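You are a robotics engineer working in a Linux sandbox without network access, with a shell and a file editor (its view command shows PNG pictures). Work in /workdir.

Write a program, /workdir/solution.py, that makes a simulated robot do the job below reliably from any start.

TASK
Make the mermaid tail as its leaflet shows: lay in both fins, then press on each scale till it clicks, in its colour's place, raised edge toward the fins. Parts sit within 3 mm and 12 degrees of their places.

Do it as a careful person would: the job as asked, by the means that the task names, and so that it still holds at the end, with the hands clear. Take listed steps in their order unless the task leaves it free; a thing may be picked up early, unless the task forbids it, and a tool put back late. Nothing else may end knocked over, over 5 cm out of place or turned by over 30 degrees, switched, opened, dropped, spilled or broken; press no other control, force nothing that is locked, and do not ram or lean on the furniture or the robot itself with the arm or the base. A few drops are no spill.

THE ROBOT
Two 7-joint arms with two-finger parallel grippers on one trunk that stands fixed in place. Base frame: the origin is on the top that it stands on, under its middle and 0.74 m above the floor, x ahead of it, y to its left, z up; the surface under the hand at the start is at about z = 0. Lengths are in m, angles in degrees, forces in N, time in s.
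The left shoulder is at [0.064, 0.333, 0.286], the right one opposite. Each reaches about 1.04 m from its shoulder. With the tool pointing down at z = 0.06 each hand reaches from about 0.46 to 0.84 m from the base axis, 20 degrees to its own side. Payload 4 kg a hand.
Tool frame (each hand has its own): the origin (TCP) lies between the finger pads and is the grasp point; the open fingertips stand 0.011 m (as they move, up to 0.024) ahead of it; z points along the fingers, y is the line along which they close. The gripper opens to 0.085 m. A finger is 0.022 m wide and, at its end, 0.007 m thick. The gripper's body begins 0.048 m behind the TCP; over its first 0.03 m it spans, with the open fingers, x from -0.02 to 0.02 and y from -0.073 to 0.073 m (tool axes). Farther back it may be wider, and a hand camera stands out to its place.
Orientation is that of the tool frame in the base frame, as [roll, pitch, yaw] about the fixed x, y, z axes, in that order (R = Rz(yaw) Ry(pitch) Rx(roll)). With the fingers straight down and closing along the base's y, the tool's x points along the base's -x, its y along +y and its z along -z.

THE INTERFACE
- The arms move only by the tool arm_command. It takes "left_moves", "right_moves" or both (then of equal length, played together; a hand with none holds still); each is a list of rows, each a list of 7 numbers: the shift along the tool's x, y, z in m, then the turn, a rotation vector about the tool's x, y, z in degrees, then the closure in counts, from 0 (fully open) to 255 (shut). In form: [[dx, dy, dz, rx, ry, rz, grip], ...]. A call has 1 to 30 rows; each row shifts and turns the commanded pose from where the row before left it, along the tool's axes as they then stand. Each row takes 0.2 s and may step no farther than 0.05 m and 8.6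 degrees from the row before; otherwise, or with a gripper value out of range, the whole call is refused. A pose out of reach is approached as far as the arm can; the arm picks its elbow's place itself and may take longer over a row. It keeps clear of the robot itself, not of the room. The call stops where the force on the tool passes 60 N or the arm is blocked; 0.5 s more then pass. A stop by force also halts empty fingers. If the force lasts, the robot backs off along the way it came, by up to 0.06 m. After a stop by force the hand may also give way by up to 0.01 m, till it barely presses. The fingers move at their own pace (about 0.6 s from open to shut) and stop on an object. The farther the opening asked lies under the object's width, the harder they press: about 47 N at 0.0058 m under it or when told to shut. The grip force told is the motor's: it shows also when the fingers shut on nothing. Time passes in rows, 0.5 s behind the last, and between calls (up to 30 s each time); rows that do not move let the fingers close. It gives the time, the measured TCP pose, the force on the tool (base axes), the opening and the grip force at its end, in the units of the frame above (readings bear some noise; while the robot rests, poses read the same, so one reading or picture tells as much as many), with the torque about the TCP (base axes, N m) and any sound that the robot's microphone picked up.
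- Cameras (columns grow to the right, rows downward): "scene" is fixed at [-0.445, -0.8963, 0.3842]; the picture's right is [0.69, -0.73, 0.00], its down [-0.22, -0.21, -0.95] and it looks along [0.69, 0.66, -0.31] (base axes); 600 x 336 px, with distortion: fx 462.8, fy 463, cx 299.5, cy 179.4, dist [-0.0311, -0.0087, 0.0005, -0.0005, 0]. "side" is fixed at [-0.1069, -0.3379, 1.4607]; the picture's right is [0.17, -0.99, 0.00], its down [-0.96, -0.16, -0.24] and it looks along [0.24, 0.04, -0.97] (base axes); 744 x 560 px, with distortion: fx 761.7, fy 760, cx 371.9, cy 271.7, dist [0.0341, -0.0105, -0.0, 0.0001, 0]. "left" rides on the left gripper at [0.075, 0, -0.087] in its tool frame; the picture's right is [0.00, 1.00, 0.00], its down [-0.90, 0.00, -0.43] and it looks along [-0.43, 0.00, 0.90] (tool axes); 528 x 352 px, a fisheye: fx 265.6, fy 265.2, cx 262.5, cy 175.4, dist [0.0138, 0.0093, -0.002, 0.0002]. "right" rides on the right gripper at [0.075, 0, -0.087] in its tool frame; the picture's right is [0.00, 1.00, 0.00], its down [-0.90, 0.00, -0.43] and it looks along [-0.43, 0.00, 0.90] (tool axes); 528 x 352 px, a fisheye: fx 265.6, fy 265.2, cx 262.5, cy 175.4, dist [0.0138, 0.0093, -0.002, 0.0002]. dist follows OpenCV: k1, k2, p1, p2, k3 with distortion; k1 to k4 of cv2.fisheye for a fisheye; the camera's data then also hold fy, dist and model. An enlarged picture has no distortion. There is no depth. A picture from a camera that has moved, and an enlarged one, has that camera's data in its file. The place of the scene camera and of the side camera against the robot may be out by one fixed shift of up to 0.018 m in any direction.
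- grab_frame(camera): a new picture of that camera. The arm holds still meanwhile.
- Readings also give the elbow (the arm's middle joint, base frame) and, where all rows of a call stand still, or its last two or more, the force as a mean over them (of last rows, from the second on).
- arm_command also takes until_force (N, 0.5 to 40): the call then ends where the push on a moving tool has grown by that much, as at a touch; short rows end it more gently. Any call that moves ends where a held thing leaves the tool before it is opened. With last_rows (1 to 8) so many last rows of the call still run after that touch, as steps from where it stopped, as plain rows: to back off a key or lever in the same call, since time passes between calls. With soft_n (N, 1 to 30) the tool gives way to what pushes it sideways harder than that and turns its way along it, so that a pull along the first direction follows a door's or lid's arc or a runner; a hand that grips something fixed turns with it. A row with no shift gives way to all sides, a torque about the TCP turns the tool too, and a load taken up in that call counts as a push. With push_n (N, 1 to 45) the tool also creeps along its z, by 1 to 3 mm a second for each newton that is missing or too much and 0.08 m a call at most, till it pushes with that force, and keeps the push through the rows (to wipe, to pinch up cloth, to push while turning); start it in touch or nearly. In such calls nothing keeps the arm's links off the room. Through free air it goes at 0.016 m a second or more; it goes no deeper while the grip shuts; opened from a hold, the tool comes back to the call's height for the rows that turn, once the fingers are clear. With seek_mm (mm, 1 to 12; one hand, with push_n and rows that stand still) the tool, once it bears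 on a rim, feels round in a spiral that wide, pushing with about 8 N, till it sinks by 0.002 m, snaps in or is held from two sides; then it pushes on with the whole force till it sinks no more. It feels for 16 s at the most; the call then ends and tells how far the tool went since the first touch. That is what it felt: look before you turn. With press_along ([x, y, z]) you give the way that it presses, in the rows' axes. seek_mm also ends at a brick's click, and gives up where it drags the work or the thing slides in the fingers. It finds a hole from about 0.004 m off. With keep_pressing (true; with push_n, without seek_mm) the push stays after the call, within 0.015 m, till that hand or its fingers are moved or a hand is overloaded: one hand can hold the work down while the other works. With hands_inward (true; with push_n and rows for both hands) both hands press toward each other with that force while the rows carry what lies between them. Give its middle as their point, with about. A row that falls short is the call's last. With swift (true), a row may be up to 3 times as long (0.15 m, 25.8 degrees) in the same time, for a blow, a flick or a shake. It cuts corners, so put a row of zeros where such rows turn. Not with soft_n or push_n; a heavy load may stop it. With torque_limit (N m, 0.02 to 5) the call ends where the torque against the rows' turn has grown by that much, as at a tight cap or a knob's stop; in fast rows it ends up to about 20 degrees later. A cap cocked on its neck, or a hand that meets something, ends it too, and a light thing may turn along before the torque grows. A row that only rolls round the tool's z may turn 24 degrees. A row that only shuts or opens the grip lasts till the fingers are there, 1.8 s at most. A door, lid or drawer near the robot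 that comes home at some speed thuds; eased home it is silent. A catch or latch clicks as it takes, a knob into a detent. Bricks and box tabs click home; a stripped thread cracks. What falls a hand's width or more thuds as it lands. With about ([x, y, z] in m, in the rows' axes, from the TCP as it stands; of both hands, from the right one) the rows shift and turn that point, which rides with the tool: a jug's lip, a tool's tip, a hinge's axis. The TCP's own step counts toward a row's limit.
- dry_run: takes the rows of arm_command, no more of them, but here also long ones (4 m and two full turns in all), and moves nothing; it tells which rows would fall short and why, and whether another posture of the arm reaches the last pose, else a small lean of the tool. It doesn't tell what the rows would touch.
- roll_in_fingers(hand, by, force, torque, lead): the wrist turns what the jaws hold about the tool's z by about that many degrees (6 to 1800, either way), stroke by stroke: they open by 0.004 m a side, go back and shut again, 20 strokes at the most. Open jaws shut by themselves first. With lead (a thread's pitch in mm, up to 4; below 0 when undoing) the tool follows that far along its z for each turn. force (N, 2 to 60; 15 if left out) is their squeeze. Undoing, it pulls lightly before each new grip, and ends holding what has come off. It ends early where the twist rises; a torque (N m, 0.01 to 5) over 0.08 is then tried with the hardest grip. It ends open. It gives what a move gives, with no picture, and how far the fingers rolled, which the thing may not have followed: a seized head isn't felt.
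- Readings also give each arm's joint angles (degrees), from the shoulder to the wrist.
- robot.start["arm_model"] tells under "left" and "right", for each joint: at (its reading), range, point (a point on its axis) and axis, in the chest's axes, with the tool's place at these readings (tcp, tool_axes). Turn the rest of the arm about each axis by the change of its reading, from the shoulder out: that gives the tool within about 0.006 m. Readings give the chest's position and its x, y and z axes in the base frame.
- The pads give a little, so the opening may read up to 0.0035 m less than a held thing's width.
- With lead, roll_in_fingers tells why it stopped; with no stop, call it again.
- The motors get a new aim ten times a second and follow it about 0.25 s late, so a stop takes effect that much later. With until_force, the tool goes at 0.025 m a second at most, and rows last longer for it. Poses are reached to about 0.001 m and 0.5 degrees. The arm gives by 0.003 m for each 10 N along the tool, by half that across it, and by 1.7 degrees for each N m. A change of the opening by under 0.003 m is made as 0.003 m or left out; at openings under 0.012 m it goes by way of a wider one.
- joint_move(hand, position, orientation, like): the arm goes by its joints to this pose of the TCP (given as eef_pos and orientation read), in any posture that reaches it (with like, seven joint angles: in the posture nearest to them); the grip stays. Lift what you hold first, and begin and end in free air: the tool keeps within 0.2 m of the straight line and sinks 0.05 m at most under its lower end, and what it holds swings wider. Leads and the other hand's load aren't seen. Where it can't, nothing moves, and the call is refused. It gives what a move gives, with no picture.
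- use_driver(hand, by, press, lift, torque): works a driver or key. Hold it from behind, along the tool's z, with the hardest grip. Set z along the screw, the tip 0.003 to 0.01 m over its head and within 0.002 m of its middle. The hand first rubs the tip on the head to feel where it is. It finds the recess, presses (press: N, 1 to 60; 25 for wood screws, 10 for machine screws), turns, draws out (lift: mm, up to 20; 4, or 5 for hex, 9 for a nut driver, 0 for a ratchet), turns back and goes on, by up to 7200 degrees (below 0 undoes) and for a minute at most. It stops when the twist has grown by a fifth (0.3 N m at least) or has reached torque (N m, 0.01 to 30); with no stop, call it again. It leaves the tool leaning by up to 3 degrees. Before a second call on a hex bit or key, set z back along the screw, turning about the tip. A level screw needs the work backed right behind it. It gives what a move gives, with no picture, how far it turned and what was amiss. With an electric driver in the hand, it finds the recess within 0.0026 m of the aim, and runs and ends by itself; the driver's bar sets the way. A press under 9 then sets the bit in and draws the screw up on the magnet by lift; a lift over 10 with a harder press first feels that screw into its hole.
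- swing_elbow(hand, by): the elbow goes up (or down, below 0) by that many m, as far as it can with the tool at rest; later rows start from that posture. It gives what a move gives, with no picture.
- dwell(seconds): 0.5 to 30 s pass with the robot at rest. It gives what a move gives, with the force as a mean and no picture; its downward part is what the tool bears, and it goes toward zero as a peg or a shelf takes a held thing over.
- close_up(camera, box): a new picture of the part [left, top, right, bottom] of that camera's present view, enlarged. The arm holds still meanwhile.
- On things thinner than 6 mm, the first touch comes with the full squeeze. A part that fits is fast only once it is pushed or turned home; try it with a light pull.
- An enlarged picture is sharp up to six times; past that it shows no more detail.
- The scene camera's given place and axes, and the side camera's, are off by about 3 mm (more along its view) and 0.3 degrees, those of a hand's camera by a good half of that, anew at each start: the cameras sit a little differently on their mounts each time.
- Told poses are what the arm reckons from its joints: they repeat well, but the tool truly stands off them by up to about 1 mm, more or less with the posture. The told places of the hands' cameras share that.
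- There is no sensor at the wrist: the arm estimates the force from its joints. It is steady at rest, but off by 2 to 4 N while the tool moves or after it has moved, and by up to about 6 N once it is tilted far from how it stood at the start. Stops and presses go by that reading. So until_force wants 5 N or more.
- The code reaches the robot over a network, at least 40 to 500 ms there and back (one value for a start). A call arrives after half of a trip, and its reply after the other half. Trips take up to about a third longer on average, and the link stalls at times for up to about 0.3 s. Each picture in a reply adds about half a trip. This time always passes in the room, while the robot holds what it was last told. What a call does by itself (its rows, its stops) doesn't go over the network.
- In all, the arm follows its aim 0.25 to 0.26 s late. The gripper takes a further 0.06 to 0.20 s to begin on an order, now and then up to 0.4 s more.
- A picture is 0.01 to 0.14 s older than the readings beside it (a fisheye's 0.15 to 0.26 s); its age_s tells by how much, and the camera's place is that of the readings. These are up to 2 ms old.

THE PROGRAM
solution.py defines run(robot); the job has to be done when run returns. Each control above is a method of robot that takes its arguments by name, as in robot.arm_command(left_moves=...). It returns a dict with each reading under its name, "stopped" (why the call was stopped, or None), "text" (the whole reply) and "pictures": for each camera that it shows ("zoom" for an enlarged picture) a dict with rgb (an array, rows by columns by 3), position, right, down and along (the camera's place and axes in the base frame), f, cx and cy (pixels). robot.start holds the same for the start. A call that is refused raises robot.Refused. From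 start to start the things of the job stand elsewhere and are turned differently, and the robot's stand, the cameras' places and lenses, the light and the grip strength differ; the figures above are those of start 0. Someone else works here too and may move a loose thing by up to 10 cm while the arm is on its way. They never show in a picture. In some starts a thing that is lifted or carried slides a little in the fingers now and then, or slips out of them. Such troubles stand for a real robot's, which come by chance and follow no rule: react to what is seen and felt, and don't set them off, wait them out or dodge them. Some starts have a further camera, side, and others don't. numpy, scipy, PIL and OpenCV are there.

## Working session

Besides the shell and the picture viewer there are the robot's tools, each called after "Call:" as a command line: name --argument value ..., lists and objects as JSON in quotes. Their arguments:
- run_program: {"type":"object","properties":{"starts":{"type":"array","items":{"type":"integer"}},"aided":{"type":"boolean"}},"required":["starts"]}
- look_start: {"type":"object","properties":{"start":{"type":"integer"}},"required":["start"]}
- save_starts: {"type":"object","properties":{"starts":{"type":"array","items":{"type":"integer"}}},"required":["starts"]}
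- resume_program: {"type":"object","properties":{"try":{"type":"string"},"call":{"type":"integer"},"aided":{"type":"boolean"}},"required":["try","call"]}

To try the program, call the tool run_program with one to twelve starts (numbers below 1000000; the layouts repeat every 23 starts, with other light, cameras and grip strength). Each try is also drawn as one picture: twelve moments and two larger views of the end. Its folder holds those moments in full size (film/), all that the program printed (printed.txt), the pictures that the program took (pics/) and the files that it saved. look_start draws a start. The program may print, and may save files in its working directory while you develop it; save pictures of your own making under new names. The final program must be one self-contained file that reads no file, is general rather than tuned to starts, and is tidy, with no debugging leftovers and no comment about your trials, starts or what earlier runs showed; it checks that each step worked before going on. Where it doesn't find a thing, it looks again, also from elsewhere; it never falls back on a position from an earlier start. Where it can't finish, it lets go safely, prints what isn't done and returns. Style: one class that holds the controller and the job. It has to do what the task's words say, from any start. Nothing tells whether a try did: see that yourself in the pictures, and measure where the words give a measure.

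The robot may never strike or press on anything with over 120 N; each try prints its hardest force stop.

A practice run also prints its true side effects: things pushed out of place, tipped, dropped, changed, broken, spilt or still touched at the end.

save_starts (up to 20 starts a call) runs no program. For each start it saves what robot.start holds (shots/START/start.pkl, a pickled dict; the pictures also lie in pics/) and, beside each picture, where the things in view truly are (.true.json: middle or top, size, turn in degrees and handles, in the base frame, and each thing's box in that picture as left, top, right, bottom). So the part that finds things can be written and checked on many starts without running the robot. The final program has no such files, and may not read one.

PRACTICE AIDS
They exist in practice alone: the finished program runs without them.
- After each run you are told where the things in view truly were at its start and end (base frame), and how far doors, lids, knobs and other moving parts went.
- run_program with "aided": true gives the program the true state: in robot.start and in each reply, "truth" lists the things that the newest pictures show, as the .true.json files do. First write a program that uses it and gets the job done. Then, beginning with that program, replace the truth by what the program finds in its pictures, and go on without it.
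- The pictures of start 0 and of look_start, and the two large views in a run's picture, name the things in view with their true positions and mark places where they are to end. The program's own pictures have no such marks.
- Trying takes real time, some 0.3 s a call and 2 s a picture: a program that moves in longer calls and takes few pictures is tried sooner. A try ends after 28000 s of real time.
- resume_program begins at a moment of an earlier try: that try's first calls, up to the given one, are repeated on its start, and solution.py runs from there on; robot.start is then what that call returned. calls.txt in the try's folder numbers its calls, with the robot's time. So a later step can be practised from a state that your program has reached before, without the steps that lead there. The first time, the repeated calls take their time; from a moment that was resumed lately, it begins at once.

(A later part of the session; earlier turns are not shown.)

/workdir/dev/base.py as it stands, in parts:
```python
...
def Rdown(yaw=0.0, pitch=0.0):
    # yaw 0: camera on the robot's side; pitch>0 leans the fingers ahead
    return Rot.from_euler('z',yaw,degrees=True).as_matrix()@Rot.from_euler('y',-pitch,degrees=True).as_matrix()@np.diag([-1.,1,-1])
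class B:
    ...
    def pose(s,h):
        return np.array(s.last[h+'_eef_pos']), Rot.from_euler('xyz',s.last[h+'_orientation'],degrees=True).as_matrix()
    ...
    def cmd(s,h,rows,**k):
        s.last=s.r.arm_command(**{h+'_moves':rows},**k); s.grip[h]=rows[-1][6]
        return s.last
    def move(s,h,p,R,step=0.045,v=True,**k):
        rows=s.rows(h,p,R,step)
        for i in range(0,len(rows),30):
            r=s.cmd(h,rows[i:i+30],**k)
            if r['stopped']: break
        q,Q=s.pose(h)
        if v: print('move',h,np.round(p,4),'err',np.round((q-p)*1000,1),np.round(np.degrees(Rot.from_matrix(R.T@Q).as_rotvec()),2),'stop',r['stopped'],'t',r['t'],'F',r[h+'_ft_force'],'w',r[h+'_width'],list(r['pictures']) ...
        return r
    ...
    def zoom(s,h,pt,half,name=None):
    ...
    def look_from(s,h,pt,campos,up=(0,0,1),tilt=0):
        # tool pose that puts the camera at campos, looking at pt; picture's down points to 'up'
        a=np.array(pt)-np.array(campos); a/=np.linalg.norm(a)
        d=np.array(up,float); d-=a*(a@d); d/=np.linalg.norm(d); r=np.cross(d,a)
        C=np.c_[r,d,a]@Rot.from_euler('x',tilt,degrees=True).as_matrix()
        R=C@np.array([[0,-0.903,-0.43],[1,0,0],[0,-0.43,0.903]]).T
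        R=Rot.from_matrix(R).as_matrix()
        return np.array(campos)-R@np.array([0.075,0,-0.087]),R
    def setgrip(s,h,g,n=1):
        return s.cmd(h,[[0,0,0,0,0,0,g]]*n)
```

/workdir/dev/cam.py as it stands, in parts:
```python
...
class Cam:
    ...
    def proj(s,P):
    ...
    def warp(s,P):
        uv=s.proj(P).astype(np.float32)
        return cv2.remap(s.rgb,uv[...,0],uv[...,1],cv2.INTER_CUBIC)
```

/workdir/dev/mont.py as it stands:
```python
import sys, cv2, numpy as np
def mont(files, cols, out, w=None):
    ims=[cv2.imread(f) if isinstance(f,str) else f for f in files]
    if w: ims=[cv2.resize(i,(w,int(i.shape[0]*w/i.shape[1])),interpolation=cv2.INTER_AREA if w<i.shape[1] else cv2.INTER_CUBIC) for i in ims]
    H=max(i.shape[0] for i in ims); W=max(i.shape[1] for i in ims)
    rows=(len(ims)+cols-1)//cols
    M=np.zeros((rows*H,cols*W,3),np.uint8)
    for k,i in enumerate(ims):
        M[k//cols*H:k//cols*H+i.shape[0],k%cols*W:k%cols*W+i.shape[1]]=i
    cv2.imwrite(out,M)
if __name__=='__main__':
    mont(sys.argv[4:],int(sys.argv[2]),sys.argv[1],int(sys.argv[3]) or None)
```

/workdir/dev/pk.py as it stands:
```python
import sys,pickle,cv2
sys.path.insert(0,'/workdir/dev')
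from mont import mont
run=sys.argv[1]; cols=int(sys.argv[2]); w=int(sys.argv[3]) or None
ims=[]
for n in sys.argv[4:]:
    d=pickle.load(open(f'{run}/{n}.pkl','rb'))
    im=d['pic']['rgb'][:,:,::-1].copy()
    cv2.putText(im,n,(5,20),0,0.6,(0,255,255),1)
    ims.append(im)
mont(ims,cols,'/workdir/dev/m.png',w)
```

View /workdir/dev/m.png

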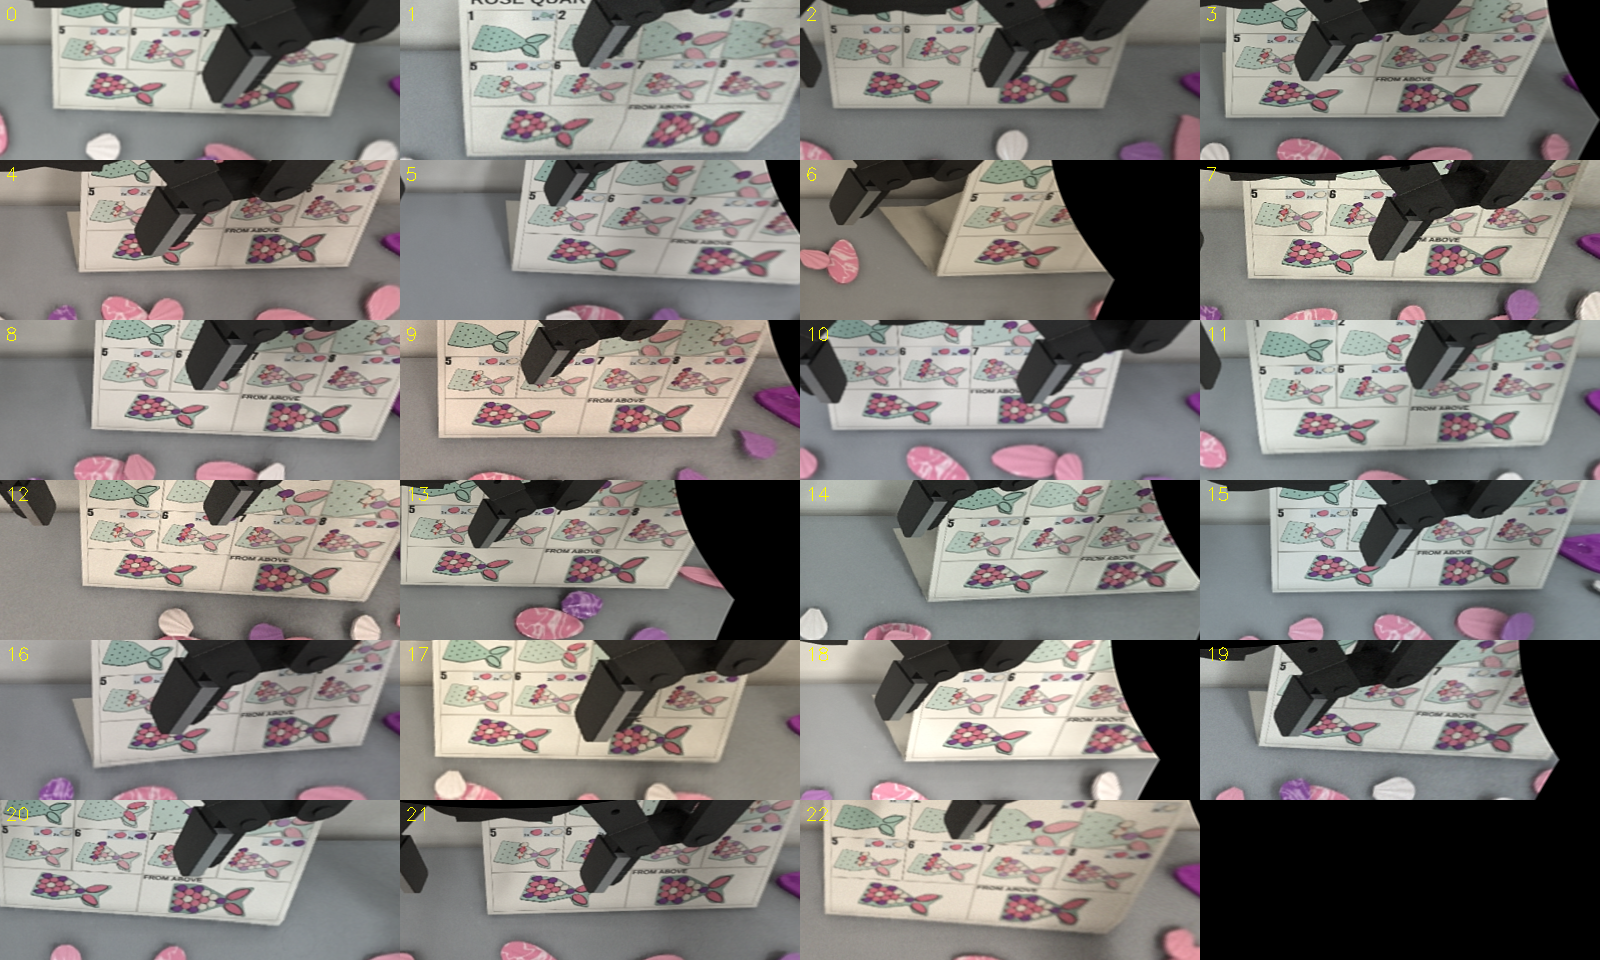

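```bash
cd /workdir && cat > dev/e3.py <<'EOF'
def run(robot):
    b=B(robot)
    b.move('right',[0.36,-0.45,0.30],Rdown(0))
    F=np.array([0.305,-0.006,0.02])
    def view(name,pt,off,half,up,tilt=15):
        p,R=b.look_from('left',pt,np.array(pt)+off,up,tilt=-tilt)
        e=Rot.from_matrix(R).as_euler('xyz',degrees=True)
        try:
            r=robot.joint_move(hand='left',position=[float(x) for x in p],orientation=[float(x) for x in e])
        except robot.Refused as ex:
            print('refused',name,ex); return
        b.last=r; q,Q=b.pose('left')
        print(name,np.round(p,3),np.round(e),'err',np.round((q-p)*1000,1),r['t'],r['left_joint angles'],r['stopped'])
        if name=='f0': print(r['text'])
        b.zoom('left',pt,half,name)
    P=F+[0,0.06,0]
    view('f0',P,[-0.01,0,0.28],0.12,(1,0,0))
    view('f1',P,[-0.14,0,0.24],0.12,(1,0,0))
    view('f2',P,[0.0,0.14,0.24],0.12,(0,-1,0))
    view('f3',P,[0.10,0.10,0.26],0.12,(-1,-1,0))
    view('f4',P,[0.0,-0.12,0.26],0.12,(0,1,0))
    P=F+[0,-0.10,0]
    view('f5',P,[-0.01,0,0.28],0.12,(1,0,0))
    view('f6',P,[-0.14,0,0.24],0.12,(1,0,0))
    view('f7',P,[0.0,0.16,0.24],0.12,(0,-1,0))
    view('f8',F,[0.0,0.0,0.40],0.18,(1,0,0))
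    view('f9',F+[0,0.12,0],[0.0,0.20,0.07],0.03,(0,0,1),0)
    view('f10',F+[0.03,-0.09,0],[0.0,0.25,0.09],0.05,(0,0,1),0)
    N=np.array([0.483,0.132,0.005])
    view('n0',N,[-0.01,0,0.22],0.06,(1,0,0))
    view('n1',N,[-0.15,0,0.15],0.06,(1,0,0))
    view('n2',N,[0,0.20,0.10],0.06,(0,0,1),0)
    N=np.array([0.475,-0.058,0.005])
    view('n3',N,[-0.01,0,0.22],0.06,(1,0,0))
    view('n4',N,[-0.15,0,0.15],0.06,(1,0,0))
    view('l0',[0.58,-0.09,0.04],[-0.14,0,0.18],0.09,(1,0,0))
    view('l1',[0.66,0.03,0.13],[-0.22,0,0.20],0.08,(1,0,0),0)
    view('b0',[0.28,0.36,0.012],[0.0,-0.2,0.09],0.05,(0,0,1),0)
    b.move('left',[0.33,0.10,0.25],Rdown(0))
    for i in range(8):
        b.move('left',[0.33,0.10,0.10],Rdown(0))
    for i in range(3):
        r=b.setgrip('left',0); print(r['left_eef_pos'],r['left_orientation'])
    for i in range(8):
        r=b.cmd('left',[[0.0003,0,0,0,0,0,0]]); print(r['left_eef_pos'],r['left_orientation'])
    for i in range(8):
        r=b.cmd('left',[[0.0,0,0.002,0,0,0,0]]); print(r['left_eef_pos'],r['left_orientation'])
    for g in (20,40,60,70,80,90,100,110,120,140,180,220,255):
        r=b.setgrip('left',g); print(g,r['left_width'],r['t'],r['left_eef_pos'])
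        b.zoom('left',b.pose('left')[0]+[0,0,-0.01],0.055,f'w{g}')
EOF
cat dev/base.py dev/e3.py > solution.py
```

```text
(no output)
```

Call:
run_program --starts '[3]'

```text
start 3: the program ran to its end; ended at 161 s after 93 calls; force stops 0; side effects: none; picture: runs/006_start3/film.png
truly, at the start (base frame, m): tail form middle [0.305, -0.006, 0.01], turned -92.0 degrees; tail fin middle [0.483, 0.132, 0.005], turned -103.0 degrees; tail fin middle [0.475, -0.058, 0.005], turned -78.0 degrees; purple tail scale middle [0.323, 0.357, 0.022], turned 55.0 degrees; pink tail scale middle [0.442, -0.348, 0.01], turned 85.0 degrees; pink tail scale middle [0.153, 0.039, 0.01], turned -121.0 degrees; purple tail scale middle [0.143, 0.244, 0.01], turned -90.0 degrees; pink tail scale middle [0.494, -0.226, 0.01], turned 97.0 degrees; white tail scale middle [0.324, -0.23, 0.022], turned -141.0 degrees; pink tail scale middle [0.379, -0.489, 0.01], turned 66.0 degrees; purple tail scale middle [0.167, -0.366, 0.01], turned -169.0 degrees; pink tail scale middle [0.214, 0.277, 0.022], turned 70.0 degrees; pink tail scale middle [0.334, 0.48, 0.01], turned 133.0 degrees; purple tail scale middle [0.318, -0.328, 0.022], turned -150.0 degrees; white tail scale middle [0.166, -0.47, 0.01], turned 69.0 degrees; pink tail scale middle [0.46, 0.021, 0.01], turned 54.0 degrees
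truly, at the end (base frame, m): tail form middle [0.305, -0.006, 0.01], turned -92.0 degrees; tail fin middle [0.483, 0.132, 0.005], turned -103.0 degrees; tail fin middle [0.475, -0.058, 0.005], turned -78.0 degrees; purple tail scale middle [0.323, 0.357, 0.022], turned 55.0 degrees; pink tail scale middle [0.442, -0.348, 0.01], turned 85.0 degrees; pink tail scale middle [0.153, 0.039, 0.01], turned -121.0 degrees; purple tail scale middle [0.143, 0.244, 0.01], turned -90.0 degrees; pink tail scale middle [0.494, -0.226, 0.01], turned 97.0 degrees; white tail scale middle [0.324, -0.23, 0.022], turned -141.0 degrees; pink tail scale middle [0.379, -0.489, 0.01], turned 66.0 degrees; purple tail scale middle [0.167, -0.366, 0.01], turned -169.0 degrees; pink tail scale middle [0.214, 0.277, 0.022], turned 70.0 degrees; pink tail scale middle [0.334, 0.48, 0.01], turned 133.0 degrees; purple tail scale middle [0.318, -0.328, 0.022], turned -150.0 degrees; white tail scale middle [0.166, -0.47, 0.01], turned 69.0 degrees; pink tail scale middle [0.46, 0.021, 0.01], turned 54.0 degrees
4.0, 32.1, 58.3, 121.9] None
b0 [0.28  0.273 0.084] [-180.   40.  -90.] err [ 0.  -0.1  0.2] 114.4 [69.3, 39.1, 27.6, 128.0, 15.9, 46.5, 33.4] None
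move left [0.33 0.1  0.25] err [0.7 0.2 0.8] [ 0.2 -0.3 -0.3] stop None t 118.1 F [0.0, 1.3, -1.4] w 0.0852 []
move left [0.33 0.1  0.1 ] err [-0.8  0.4 -0.5] [-0.1  0.  -0.4] stop None t 119.5 F [0.6, 1.3, -0.9] w 0.0852 []
move left [0.33 0.1  0.1 ] err [ 0.5  0.3 -0.2] [-0.1 -0.   0.1] stop None t 120.4 F [0.4, 2.2, -1.1] w 0.0852 []
move left [0.33 0.1  0.1 ] err [-0.5 -0.3  0.6] [-0.1 -0.1  0.2] stop None t 121.3 F [-0.3, 0.7, -1.1] w 0.0852 []
move left [0.33 0.1  0.1 ] err [-0.2  0.3  0. ] [-0.   0.5  0.1] stop None t 122.2 F [0.8, -0.8, 0.3] w 0.0852 []
move left [0.33 0.1  0.1 ] err [ 0.6  0.2 -0.4] [ 0.4 -0.1  0.1] stop None t 123.1 F [1.5, -0.4, -0.5] w 0.0852 []
move left [0.33 0.1  0.1 ] err [-0.5  0.2 -0.3] [-0.1  0.  -0.4] stop None t 124.0 F [1.5, 0.7, 0.2] w 0.0852 []
move left [0.33 0.1  0.1 ] err [ 0.  -0.4  0.1] [-0.1 -0.   0.1] stop None t 124.8 F [1.1, -0.1, -1.1] w 0.0852 []
move left [0.33 0.1  0.1 ] err [ 0.1 -0.5  0.3] [-0.1 -0.   0.1] stop None t 125.7 F [1.1, 0.0, -1.1] w 0.0852 []
[0.33, 0.0995, 0.1002] [179.9, 0.0, 179.9]
[0.33, 0.0995, 0.1002] [179.9, 0.0, 179.9]
[0.33, 0.0995, 0.1002] [179.9, 0.0, 179.9]
[0.33, 0.0995, 0.1002] [179.9, 0.0, 179.9]
[0.33, 0.0995, 0.1002] [179.9, 0.0, 179.9]
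[0.33, 0.0995, 0.1002] [179.9, 0.0, 179.9]
[0.3291, 0.1, 0.1001] [179.9, 0.0, 179.9]
[0.3291, 0.1, 0.1] [179.9, 0.0, 179.9]
[0.3291, 0.1, 0.1] [179.9, 0.0, 179.9]
[0.3278, 0.0999, 0.1] [179.9, 0.0, 179.9]
[0.3279, 0.1, 0.1] [179.9, 0.0, 179.9]
[0.3282, 0.0999, 0.0977] [179.9, 0.0, 179.9]
[0.3279, 0.1002, 0.0956] [179.9, 0.0, 179.9]
[0.3276, 0.1001, 0.0936] [179.9, 0.0, 179.9]
[0.3277, 0.1001, 0.0922] [179.9, 0.0, 179.9]
[0.3278, 0.1002, 0.0899] [179.9, 0.0, 179.9]
[0.3281, 0.0999, 0.0886] [179.9, 0.0, 179.9]
[0.3281, 0.1001, 0.0867] [179.9, 0.0, 179.9]
[0.328, 0.0999, 0.084] [179.9, 0.0, 179.9]
20 0.0784 143.3 [0.328, 0.0999, 0.084]
40 0.0724 145.0 [0.328, 0.0999, 0.084]
60 0.0652 146.3 [0.328, 0.1, 0.0839]
70 0.0624 147.9 [0.328, 0.1, 0.0839]
80 0.0584 149.5 [0.328, 0.1, 0.0839]
90 0.0552 151.1 [0.328, 0.1, 0.0838]
100 0.0524 152.7 [0.328, 0.1, 0.0838]
110 0.0484 154.3 [0.3279, 0.1, 0.0838]
120 0.0452 155.9 [0.3279, 0.1001, 0.0837]
140 0.0384 157.2 [0.3279, 0.1001, 0.0837]
180 0.0252 158.5 [0.3279, 0.1001, 0.0837]
220 0.0112 159.9 [0.3279, 0.1001, 0.0836]
255 0.0 161.2 [0.3279, 0.1001, 0.0836]
```

```bash
cd /workdir; head -50 runs/006_start3/printed.txt; python3 dev/pk.py runs/006_start3 4 400 f0 f1 f2 f3 f4 f5 f6 f7 f8 f9 f10 n0 n1 n2 n3 n4 l0 l1 b0 w100
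```

```text
move right [ 0.36 -0.45  0.3 ] err [ 0.  -0.3  0.5] [-0.2 -0.3  0.1] stop None t 3.8 F [0.4, 0.2, 0.8] w 0.0852 []
f0 [0.356 0.054 0.203] [180.  -8. 180.] err [-0.4 -0.4  0. ] 6.4 [4.0, 34.6, -55.1, 96.1, 22.6, 69.2, 115.7] None
t: 6.4
left_eef_pos: [0.3561, 0.0536, 0.203]
left_orientation: [180.0, -8.2, -180.0]
left_ft_force: [1.9, 0.6, 0.4]
left_ft_torque: [-0.13, 0.17, 0.13]
left_width: 0.0852
left_finger_force: 0.0
left_joint angles: [4.0, 34.6, -55.1, 96.1, 22.6, 69.2, 115.7]
left_elbow: [0.295, 0.322, 0.6351]
right_eef_pos: [0.3599, -0.4495, 0.3001]
right_orientation: [-180.0, 0.1, 179.9]
right_ft_force: [0.7, 0.5, 1.2]
right_ft_torque: [0.01, 0.09, 0.07]
right_width: 0.0852
right_finger_force: 0.0
right_joint angles: [-87.9, 22.1, -87.7, 103.1, 22.7, 76.9, 174.8]
right_elbow: [0.0539, -0.4819, 0.678]
chest position: [0.0001, -0.0, 0.2858]
chest axes: [[1.0, 0.0, 0.0], [0.0, 1.0, 0.0], [0.0, 0.0, 1.0]]
f1 [0.265 0.054 0.204] [180.  20. 180.] err [-0.1 -0.1  0.1] 9.2 [34.5, 11.3, -40.6, 122.6, 36.2, 48.9, 81.5] None
f2 [0.305 0.094 0.204] [180.  20.  90.] err [-0.1  0.  -0.2] 19.2 [43.9, 5.8, 17.5, 126.3, -29.2, 42.9, -96.1] None
f3 [0.335 0.084 0.221] [180.  18.  45.] err [-0.1  0.   0.2] 21.8 [21.1, 17.4, -7.7, 106.1, -16.9, 62.8, -65.2] None
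f4 [0.305 0.028 0.214] [180.  14. -90.] err [-0.3 -0.1  0.2] 26.7 [30.1, 30.9, -41.1, 93.4, 25.3, 78.1, 12.0] None
f5 [ 0.356 -0.106  0.203] [180.  -8. 180.] err [-0.1  0.2 -0.5] 32.6 [28.5, 46.7, -48.8, 71.2, 26.1, 78.8, 106.1] None
f6 [ 0.265 -0.106  0.204] [180.  20. 180.] err [-0.2 -0.2  0.3] 35.2 [57.9, 28.7, -28.0, 96.3, 37.8, 61.0, 77.9] None
f7 [ 0.305 -0.049  0.21 ] [180.  23.  90.] err [ 0.1 -0.2 -0.2] 45.5 [71.2, 16.3, 31.3, 114.4, -39.5, 42.2, -104.4] None
f8 [ 0.363 -0.006  0.321] [180. -10. 180.] err [0.1 0.1 0.4] 57.7 [15.7, 33.1, -50.3, 71.0, 15.5, 91.4, 117.6] None
f9 [0.305 0.199 0.082] [-180.   45.   90.] err [ 0.  -0.2  0.1] 65.2 [-38.2, 42.0, -24.2, 141.3, -63.4, 30.3, -9.0] None
f10 [0.335 0.039 0.101] [180.  45.  90.] err [ 0.4 -0.1  0.4] 68.2 [-9.8, 40.2, -33.4, 136.4, -101.0, 22.6, -5.0] None
n0 [0.535 0.132 0.129] [180.  -8. 180.] err [ 0.   0.3 -0.4] 76.3 [-3.3, 52.0, -48.4, 77.3, 33.3, 73.1, 133.3] None
n1 [0.444 0.132 0.126] [180.  35. 180.] err [ 0.2  0.1 -0.1] 81.8 [19.6, 27.4, -30.9, 133.4, 98.3, 37.4, 45.1] None
n2 [0.483 0.219 0.083] [180.  38.  90.] err [-0.2  0.3 -0.2] 88.8 [-37.6, 50.0, -41.6, 108.8, -12.0, 34.9, -73.2] None
n3 [ 0.527 -0.058  0.129] [180.  -8. 180.] err [-0.1  0.6 -0.5] 100.0 [23.6, 59.2, -37.6, 52.9, 26.3, 81.2, 127.5] None
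n4 [ 0.436 -0.058  0.126] [180.  35. 180.] err [-0.4  0.5  0.3] 104.0 [63.9, 35.2, 2.1, 106.8, 57.6, 34.8, 70.2] None
l0 [ 0.547 -0.09   0.177] [180.  27. 180.] err [ 0.2  0.7 -0.1] 106.8 [40.4, 41.6, -18.1, 79.1, 44.5, 51.7, 101.9] None
l1 [0.542 0.03  0.278] [180.  22. 180.] err [0.3 0.2 0.4] 108.9 [22.1, 27.1, -26.5, 84.0, 32.1, 58.3, 121.9] None
b0 [0.28  0.273 0.084] [-180.   40.  -90.] err [ 0.  -0.1  0.2] 114.4 [69.3, 39.1, 27.6, 128.0, 15.9, 46.5, 33.4] None
move left [0.33 0.1  0.25] err [0.7 0.2 0.8] [ 0.2 -0.3 -0.3] stop None t 118.1 F [0.0, 1.3, -1.4] w 0.0852 []
move left [0.33 0.1  0.1 ] err [-0.8  0.4 -0.5] [-0.1  0.  -0.4] stop None t 119.5 F [0.6, 1.3, -0.9] w 0.0852 []
move left [0.33 0.1  0.1 ] err [ 0.5  0.3 -0.2] [-0.1 -0.   0.1] stop None t 120.4 F [0.4, 2.2, -1.1] w 0.0852 []
move left [0.33 0.1  0.1 ] err [-0.5 -0.3  0.6] [-0.1 -0.1  0.2] stop None t 121.3 F [-0.3, 0.7, -1.1] w 0.0852 []
move left [0.33 0.1  0.1 ] err [-0.2  0.3  0. ] [-0.   0.5  0.1] stop None t 122.2 F [0.8, -0.8, 0.3] w 0.0852 []
move left [0.33 0.1  0.1 ] err [ 0.6  0.2 -0.4] [ 0.4 -0.1  0.1] stop None t 123.1 F [1.5, -0.4, -0.5] w 0.0852 []
move left [0.33 0.1  0.1 ] err [-0.5  0.2 -0.3] [-0.1  0.  -0.4] stop None t 124.0 F [1.5, 0.7, 0.2] w 0.0852 []
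move left [0.33 0.1  0.1 ] err [ 0.  -0.4  0.1] [-0.1 -0.   0.1] stop None t 124.8 F [1.1, -0.1, -1.1] w 0.0852 []
move left [0.33 0.1  0.1 ] err [ 0.1 -0.5  0.3] [-0.1 -0.   0.1] stop None t 125.7 F [1.1, 0.0, -1.1] w 0.0852 []
[0.33, 0.0995, 0.1002] [179.9, 0.0, 179.9]
[0.33, 0.0995, 0.1002] [179.9, 0.0, 179.9]
```

View /workdir/dev/m.png

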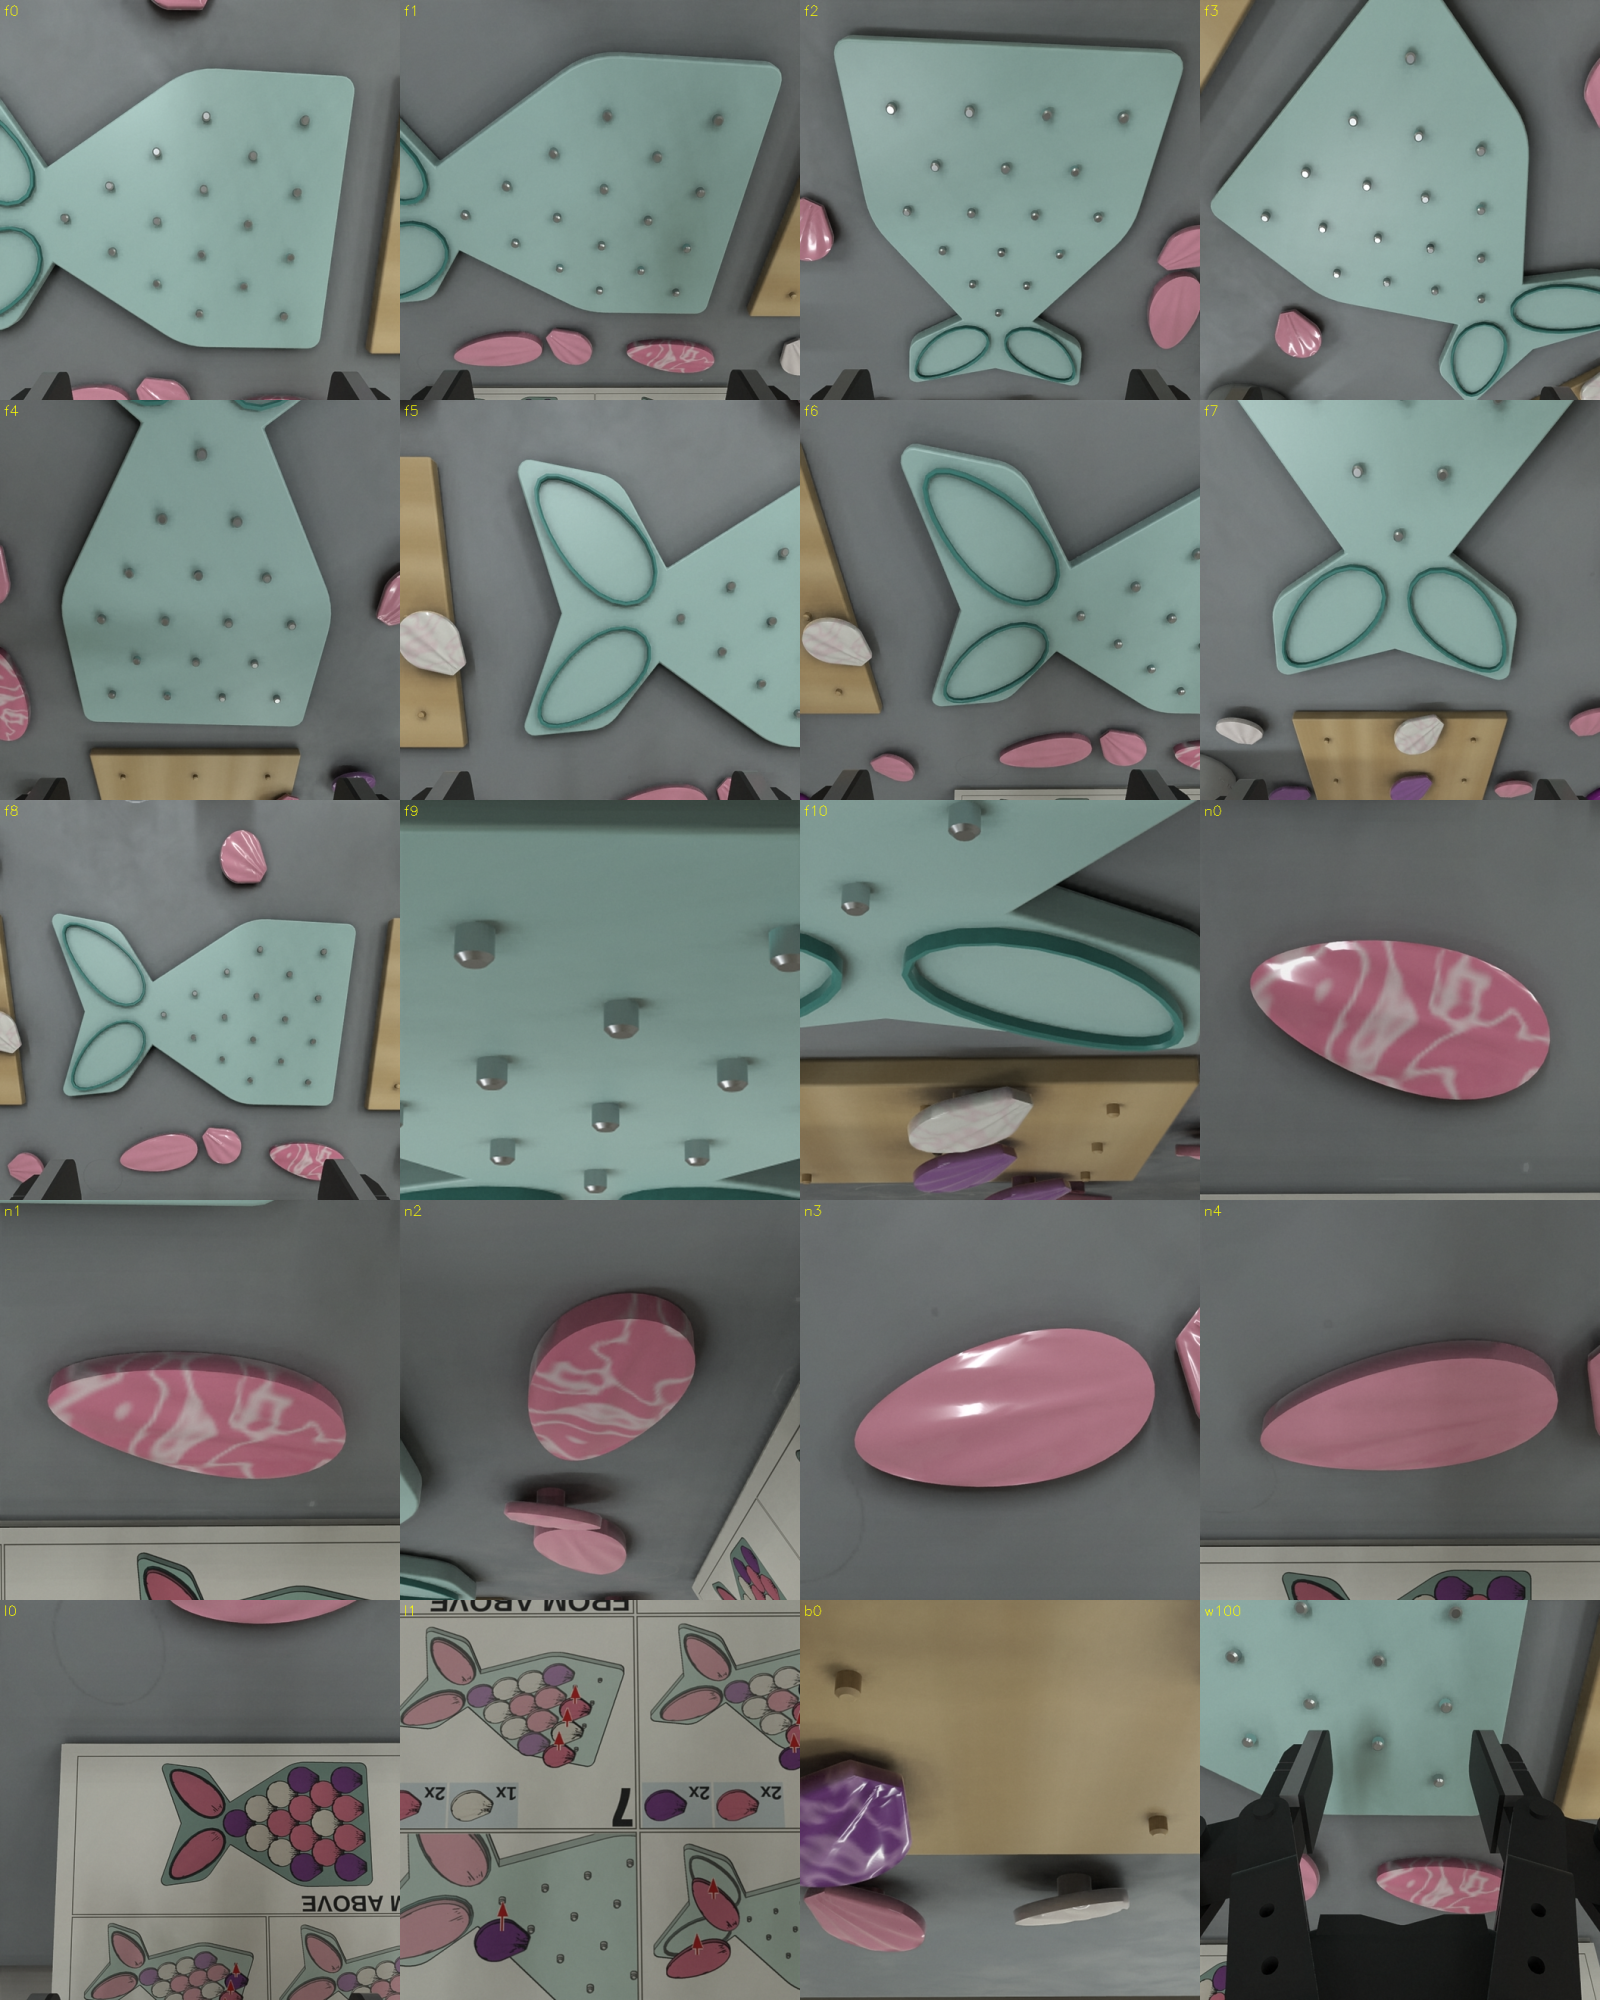

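```bash
cd /workdir && cat > dev/cal1.py <<'EOF'
import sys; sys.path.insert(0,'dev')
from cam import *; from mont import mont; import pickle
from scipy.spatial.transform import Rotation as Rot
from scipy.optimize import least_squares
V={n:pickle.load(open(f'runs/006_start3/{n}.pkl','rb')) for n in 'f0 f1 f2 f3 f4 f5 f6 f7 f8 f9 f10 n0 n1 n2 n3 n4'.split()}
def formT(x,y,yaw,P):
    return P@Rot.from_euler('z',yaw,degrees=True).as_matrix().T+[x,y,0]
if __name__=='__main__':
    X,Y=np.meshgrid(np.arange(-0.18,0.18,0.00025),np.arange(0.11,-0.11,-0.00025))
    P=formT(0.305,-0.006,-92,np.stack([X,Y,0*X+0.02],-1))
    im=Cam(V['f8']['pic']).warp(P)[:,:,::-1].copy()
    for k in range(-18,18):
        cv2.line(im,(720+k*40,0),(720+k*40,880),(0,255,255) if k%5==0 else (90,90,90),1) if k%5==0 else None
    for k in range(-10,11,5): cv2.line(im,(0,440+k*40),(1440,440+k*40),(0,255,255),1)
    cv2.imwrite('dev/m.png',im)
    for n,v in V.items():
        p,R=v['left']; c=Cam(v['pic'])
        print(n,np.round(R.T@(c.c-p),4),np.round(R.T@c.C,4).ravel(),c.f,c.cx,c.cy,c.rgb.shape)
EOF
python3 dev/cal1.py
```

```text
f0 [ 0.0745  0.     -0.0881] [-1.700e-03 -9.023e-01 -4.311e-01  1.000e+00 -9.000e-04 -2.000e-03
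  1.400e-03 -4.311e-01  9.023e-01] 491.8 262.7 424.0 (528, 528, 3)
f1 [ 0.0741 -0.0003 -0.0879] [ 0.000e+00 -9.022e-01 -4.314e-01  1.000e+00  5.000e-04 -9.000e-04
  1.000e-03 -4.314e-01  9.022e-01] 487.2 262.6 421.9 (528, 528, 3)
f2 [ 0.0744  0.0007 -0.0877] [-1.900e-03 -9.022e-01 -4.313e-01  1.000e+00 -1.900e-03 -4.000e-04
 -4.000e-04 -4.313e-01  9.022e-01] 487.2 262.1 421.2 (528, 528, 3)
f3 [ 0.0751  0.0005 -0.0883] [-1.000e-03 -9.025e-01 -4.306e-01  1.000e+00 -1.100e-03 -1.000e-04
 -4.000e-04 -4.306e-01  9.025e-01] 524.5 263.9 439.4 (528, 528, 3)
f4 [ 0.0752 -0.0007 -0.0881] [-9.000e-04 -9.025e-01 -4.306e-01  1.000e+00 -4.000e-04 -1.300e-03
  1.000e-03 -4.306e-01  9.025e-01] 504.8 264.6 429.9 (528, 528, 3)
f5 [ 0.0747 -0.0004 -0.088 ] [-7.000e-04 -9.022e-01 -4.314e-01  1.000e+00 -7.000e-04 -2.000e-04
 -1.000e-04 -4.314e-01  9.022e-01] 490.6 264.0 423.4 (528, 528, 3)
f6 [ 0.0743 -0.0003 -0.0879] [-1.200e-03 -9.024e-01 -4.310e-01  1.000e+00 -8.000e-04 -1.000e-03
  5.000e-04 -4.310e-01  9.024e-01] 488.3 262.0 421.5 (528, 528, 3)
f7 [ 0.0745  0.0006 -0.0882] [-2.300e-03 -9.027e-01 -4.303e-01  1.000e+00 -2.100e-03 -9.000e-04
 -1.000e-04 -4.303e-01  9.027e-01] 508.6 264.1 431.4 (528, 528, 3)
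f8 [ 0.0749 -0.0001 -0.0882] [-2.000e-03 -9.018e-01 -4.321e-01  1.000e+00 -1.900e-03 -6.000e-04
 -2.000e-04 -4.321e-01  9.018e-01] 465.0 262.0 410.9 (528, 528, 3)
f9 [ 0.0741  0.0011 -0.0876] [-1.700e-03 -9.026e-01 -4.306e-01  1.000e+00 -1.300e-03 -1.200e-03
  6.000e-04 -4.306e-01  9.026e-01] 1835.3 267.3 266.0 (528, 528, 3)
f10 [ 0.0747  0.0003 -0.0874] [-1.700e-03 -9.022e-01 -4.314e-01  1.000e+00 -1.400e-03 -1.100e-03
  4.000e-04 -4.314e-01  9.022e-01] 1368.5 266.7 265.7 (528, 528, 3)
n0 [ 0.0745 -0.0005 -0.0882] [-1.400e-03 -9.023e-01 -4.310e-01  1.000e+00 -1.300e-03 -5.000e-04
 -1.000e-04 -4.310e-01  9.023e-01] 853.8 263.8 519.6 (528, 528, 3)
n1 [ 0.074  -0.0003 -0.0875] [-1.000e-03 -9.023e-01 -4.310e-01  1.000e+00 -4.000e-04 -1.500e-03
  1.200e-03 -4.310e-01  9.023e-01] 817.6 263.6 511.4 (528, 528, 3)
n2 [ 0.074   0.0006 -0.0879] [-2.300e-03 -9.028e-01 -4.301e-01  1.000e+00 -2.000e-03 -1.100e-03
  1.000e-04 -4.301e-01  9.028e-01] 938.7 263.8 260.0 (528, 528, 3)
n3 [ 0.0746 -0.0005 -0.0884] [-7.000e-04 -9.023e-01 -4.312e-01  1.000e+00 -8.000e-04 -1.000e-04
 -2.000e-04 -4.312e-01  9.023e-01] 854.4 266.0 518.4 (528, 528, 3)
n4 [ 0.074  -0.0007 -0.0877] [-5.000e-04 -9.022e-01 -4.312e-01  1.000e+00 -1.000e-04 -1.000e-03
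  9.000e-04 -4.312e-01  9.022e-01] 823.2 266.2 509.3 (528, 528, 3)
```

View /workdir/dev/m.png

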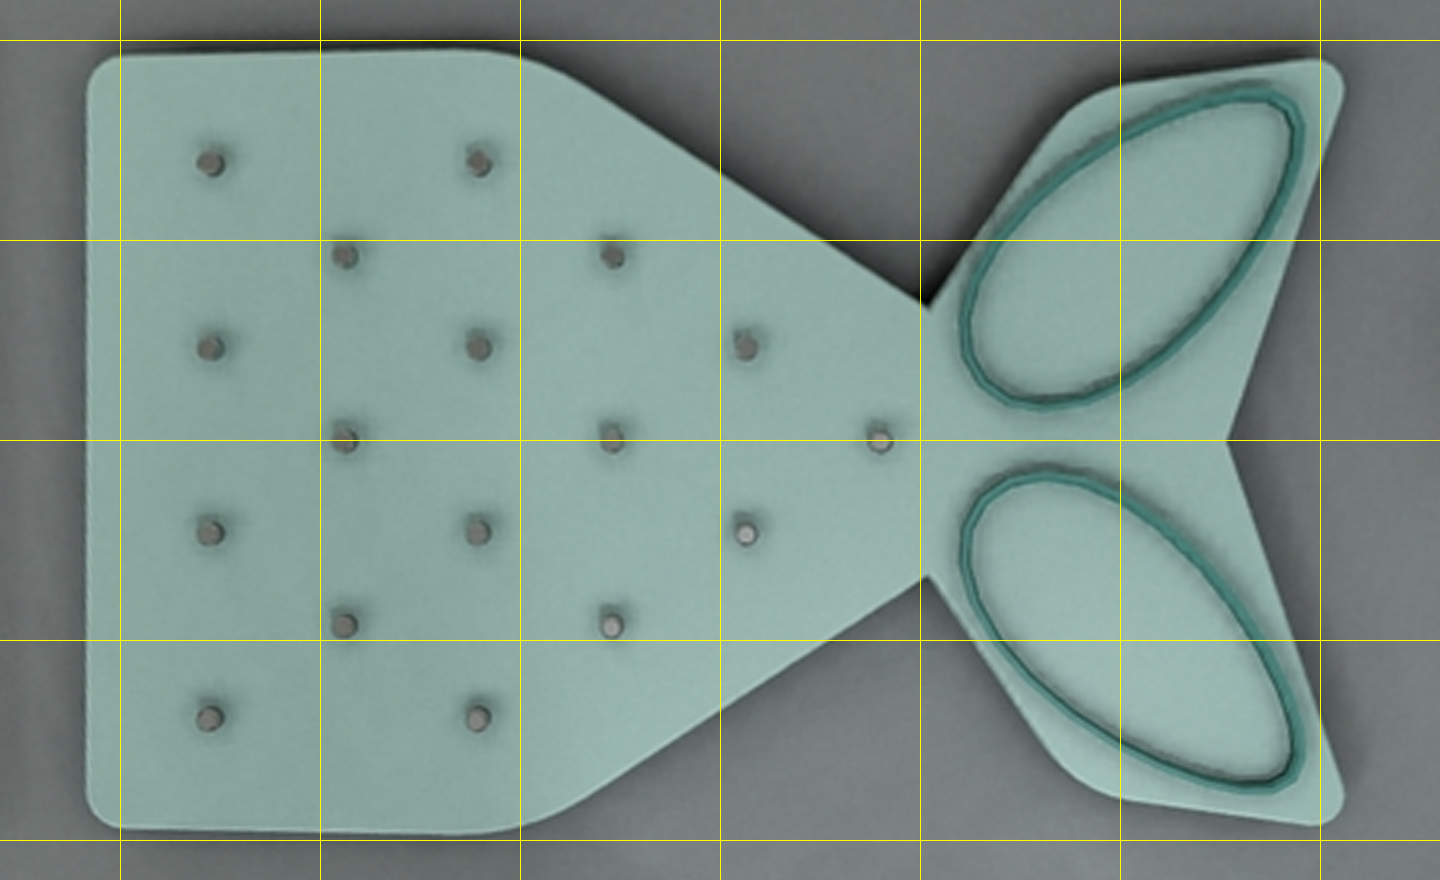

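```bash
cd /workdir && cat > dev/cal2.py <<'EOF'
import sys; sys.path.insert(0,'dev')
from cal1 import *
rows=[1,2,3,4,3,4]
def pegs(x0,dx,dy,z):
    return np.array([[x0-i*dx,(j-(n-1)/2)*dy,z] for i,n in enumerate(rows) for j in range(n)])
P0=formT(0.305,-0.006,-92,pegs(0.040,0.034,0.047,0.019))
obs=[]; ims=[]
for n in 'f0 f1 f2 f3 f4 f5 f6 f7 f8 f9'.split():
    c=Cam(V[n]['pic']); im=c.rgb.astype(np.float32)
    chroma=np.log(im[...,1]+4)-np.log(im[...,0]+4)
    vis=c.rgb[:,:,::-1].copy()
    for k,(p,uv) in enumerate(zip(P0,c.proj(P0))):
        s=c.f/((p-c.c)@c.C[:,2]); r=int(s*0.008)
        u,v=np.round(uv).astype(int)
        if u<r or v<r or u>=528-r or v>=528-r: continue
        pa=cv2.GaussianBlur(chroma,(0,0),0.7)[v-r:v+r+1,u-r:u+r+1]
        bg=np.median(pa); w=np.clip((bg-pa)/(bg-pa.min())-0.4,0,0.3)
        yy,xx=np.mgrid[-r:r+1,-r:r+1]
        q=np.array([u+(w*xx).sum()/w.sum(),v+(w*yy).sum()/w.sum()])
        obs.append((n,k,q)); cv2.circle(vis,tuple((q*16).astype(int)),16,(0,0,255),-1,shift=4)
    ims.append(vis)
mont(ims,4,'dev/m.png',400)
names=sorted(set(o[0] for o in obs))
def res(x,mode,free=0):
    P=formT(x[0],x[1],x[2],pegs(0.04,x[3],x[4],x[5]))
    out=[]
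    for i,n in enumerate(names):
        c=Cam(V[n]['pic'])
        if mode=='tool':
            p,R=V[n]['left']; c.c=p+R@[0.075,0,-0.087]; c.C=R@Rot.from_matrix(np.array([[0,-0.903,-0.43],[1,0,0],[0,-0.43,0.903]])).as_matrix()
        c.c=c.c+c.C@x[6:9]; c.C=c.C@Rot.from_rotvec(x[9:12]).as_matrix()
        if free: 
            e=x[12+6*i:18+6*i]; c.c=c.c+e[:3]; c.C=Rot.from_rotvec(e[3:]).as_matrix()@c.C
        o=[o for o in obs if o[0]==n]; Q=P[[a[1] for a in o]]
        out.append(((c.proj(Q)-np.array([a[2] for a in o]))*(((Q-c.c)@c.C[:,2])/c.f*1000)[:,None]).ravel())
    if free:
        e=x[12:].reshape(-1,6); out+= [(e[:,:3]/0.0005*0.1).ravel(),(e[:,3:]/0.001*0.1).ravel()]
    return np.concatenate(out)
for mode in('cam','tool'):
  for free in (0,1):
    x=np.r_[0.305,-0.006,-92,0.034,0.047,0.019,np.zeros(6+free*6*len(names))]
    r=least_squares(res,x,args=(mode,free),x_scale='jac')
    print(mode,free,np.round(r.x[:12],5),'rms mm',np.sqrt(np.mean(r.fun[:2*len(obs)]**2)))
    if free: print(np.round(r.x[12:].reshape(-1,6)*1000,2))
    pickle.dump((names,r.x),open(f'dev/cal_{mode}{free}.pkl','wb'))
EOF
python3 dev/cal2.py
```

```text
cam 0 [ 3.062200e-01 -6.130000e-03 -9.195898e+01  3.393000e-02  4.692000e-02
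  1.940000e-02 -5.200000e-04  1.470000e-03 -2.650000e-03 -1.460000e-03
  2.510000e-03  2.400000e-04] rms mm 0.23361672385632515
cam 1 [ 3.06230e-01 -6.19000e-03 -9.21131e+01  3.38200e-02  4.68000e-02
  1.91400e-02  1.50000e-04  1.13000e-03 -1.75000e-03 -1.44000e-03
 -1.30000e-04  1.88000e-03] rms mm 0.0798835414643109
[[ 0.09 -0.45  0.84 -0.22 -0.16 -0.15]
 [ 0.44 -0.46 -0.15 -0.45  0.23 -0.47]
 [-0.17 -0.16  0.08 -0.79  0.1   0.58]
 [-0.   -0.22 -0.47 -1.29 -1.04 -0.3 ]
 [-0.12  0.28 -0.04 -1.31 -0.77 -0.52]
 [-0.15  0.43  0.    0.34  0.13  0.13]
 [-0.06  0.32 -0.21  0.24 -0.01  0.01]
 [-0.12 -0.05  0.04 -0.08  0.1  -0.08]
 [-0.03  0.05  0.3  -0.56 -0.5   0.41]
 [ 0.13  0.27 -0.41  0.06  0.23  0.63]]
tool 0 [ 3.054400e-01 -5.840000e-03 -9.186299e+01  3.395000e-02  4.694000e-02
  1.835000e-02 -1.270000e-03  9.600000e-04 -2.870000e-03 -3.950000e-03
  4.490000e-03  7.100000e-04] rms mm 0.24301011794249
tool 1 [ 3.054700e-01 -5.910000e-03 -9.205958e+01  3.383000e-02  4.682000e-02
  1.819000e-02  8.000000e-05  1.090000e-03 -2.060000e-03 -2.630000e-03
 -4.100000e-04  2.080000e-03] rms mm 0.08118075467977685
[[ 0.06 -0.42  0.72 -0.45 -0.12 -0.37]
 [ 0.39 -0.54 -0.03 -1.02  0.05  0.45]
 [-0.12 -0.41 -0.04 -0.97 -0.33  0.16]
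 [-0.09 -0.07 -0.35 -1.31 -1.12 -0.02]
 [-0.08  0.27 -0.12 -1.5  -1.07 -0.38]
 [-0.16  0.41 -0.07  0.28  0.06  0.41]
 [-0.18  0.23 -0.19  0.21  0.02 -0.  ]
 [-0.09  0.09  0.11  0.03  0.03 -0.24]
 [ 0.03  0.22  0.4  -0.27 -0.73 -0.23]
 [ 0.24  0.2  -0.44  0.31  0.09  0.47]]
```

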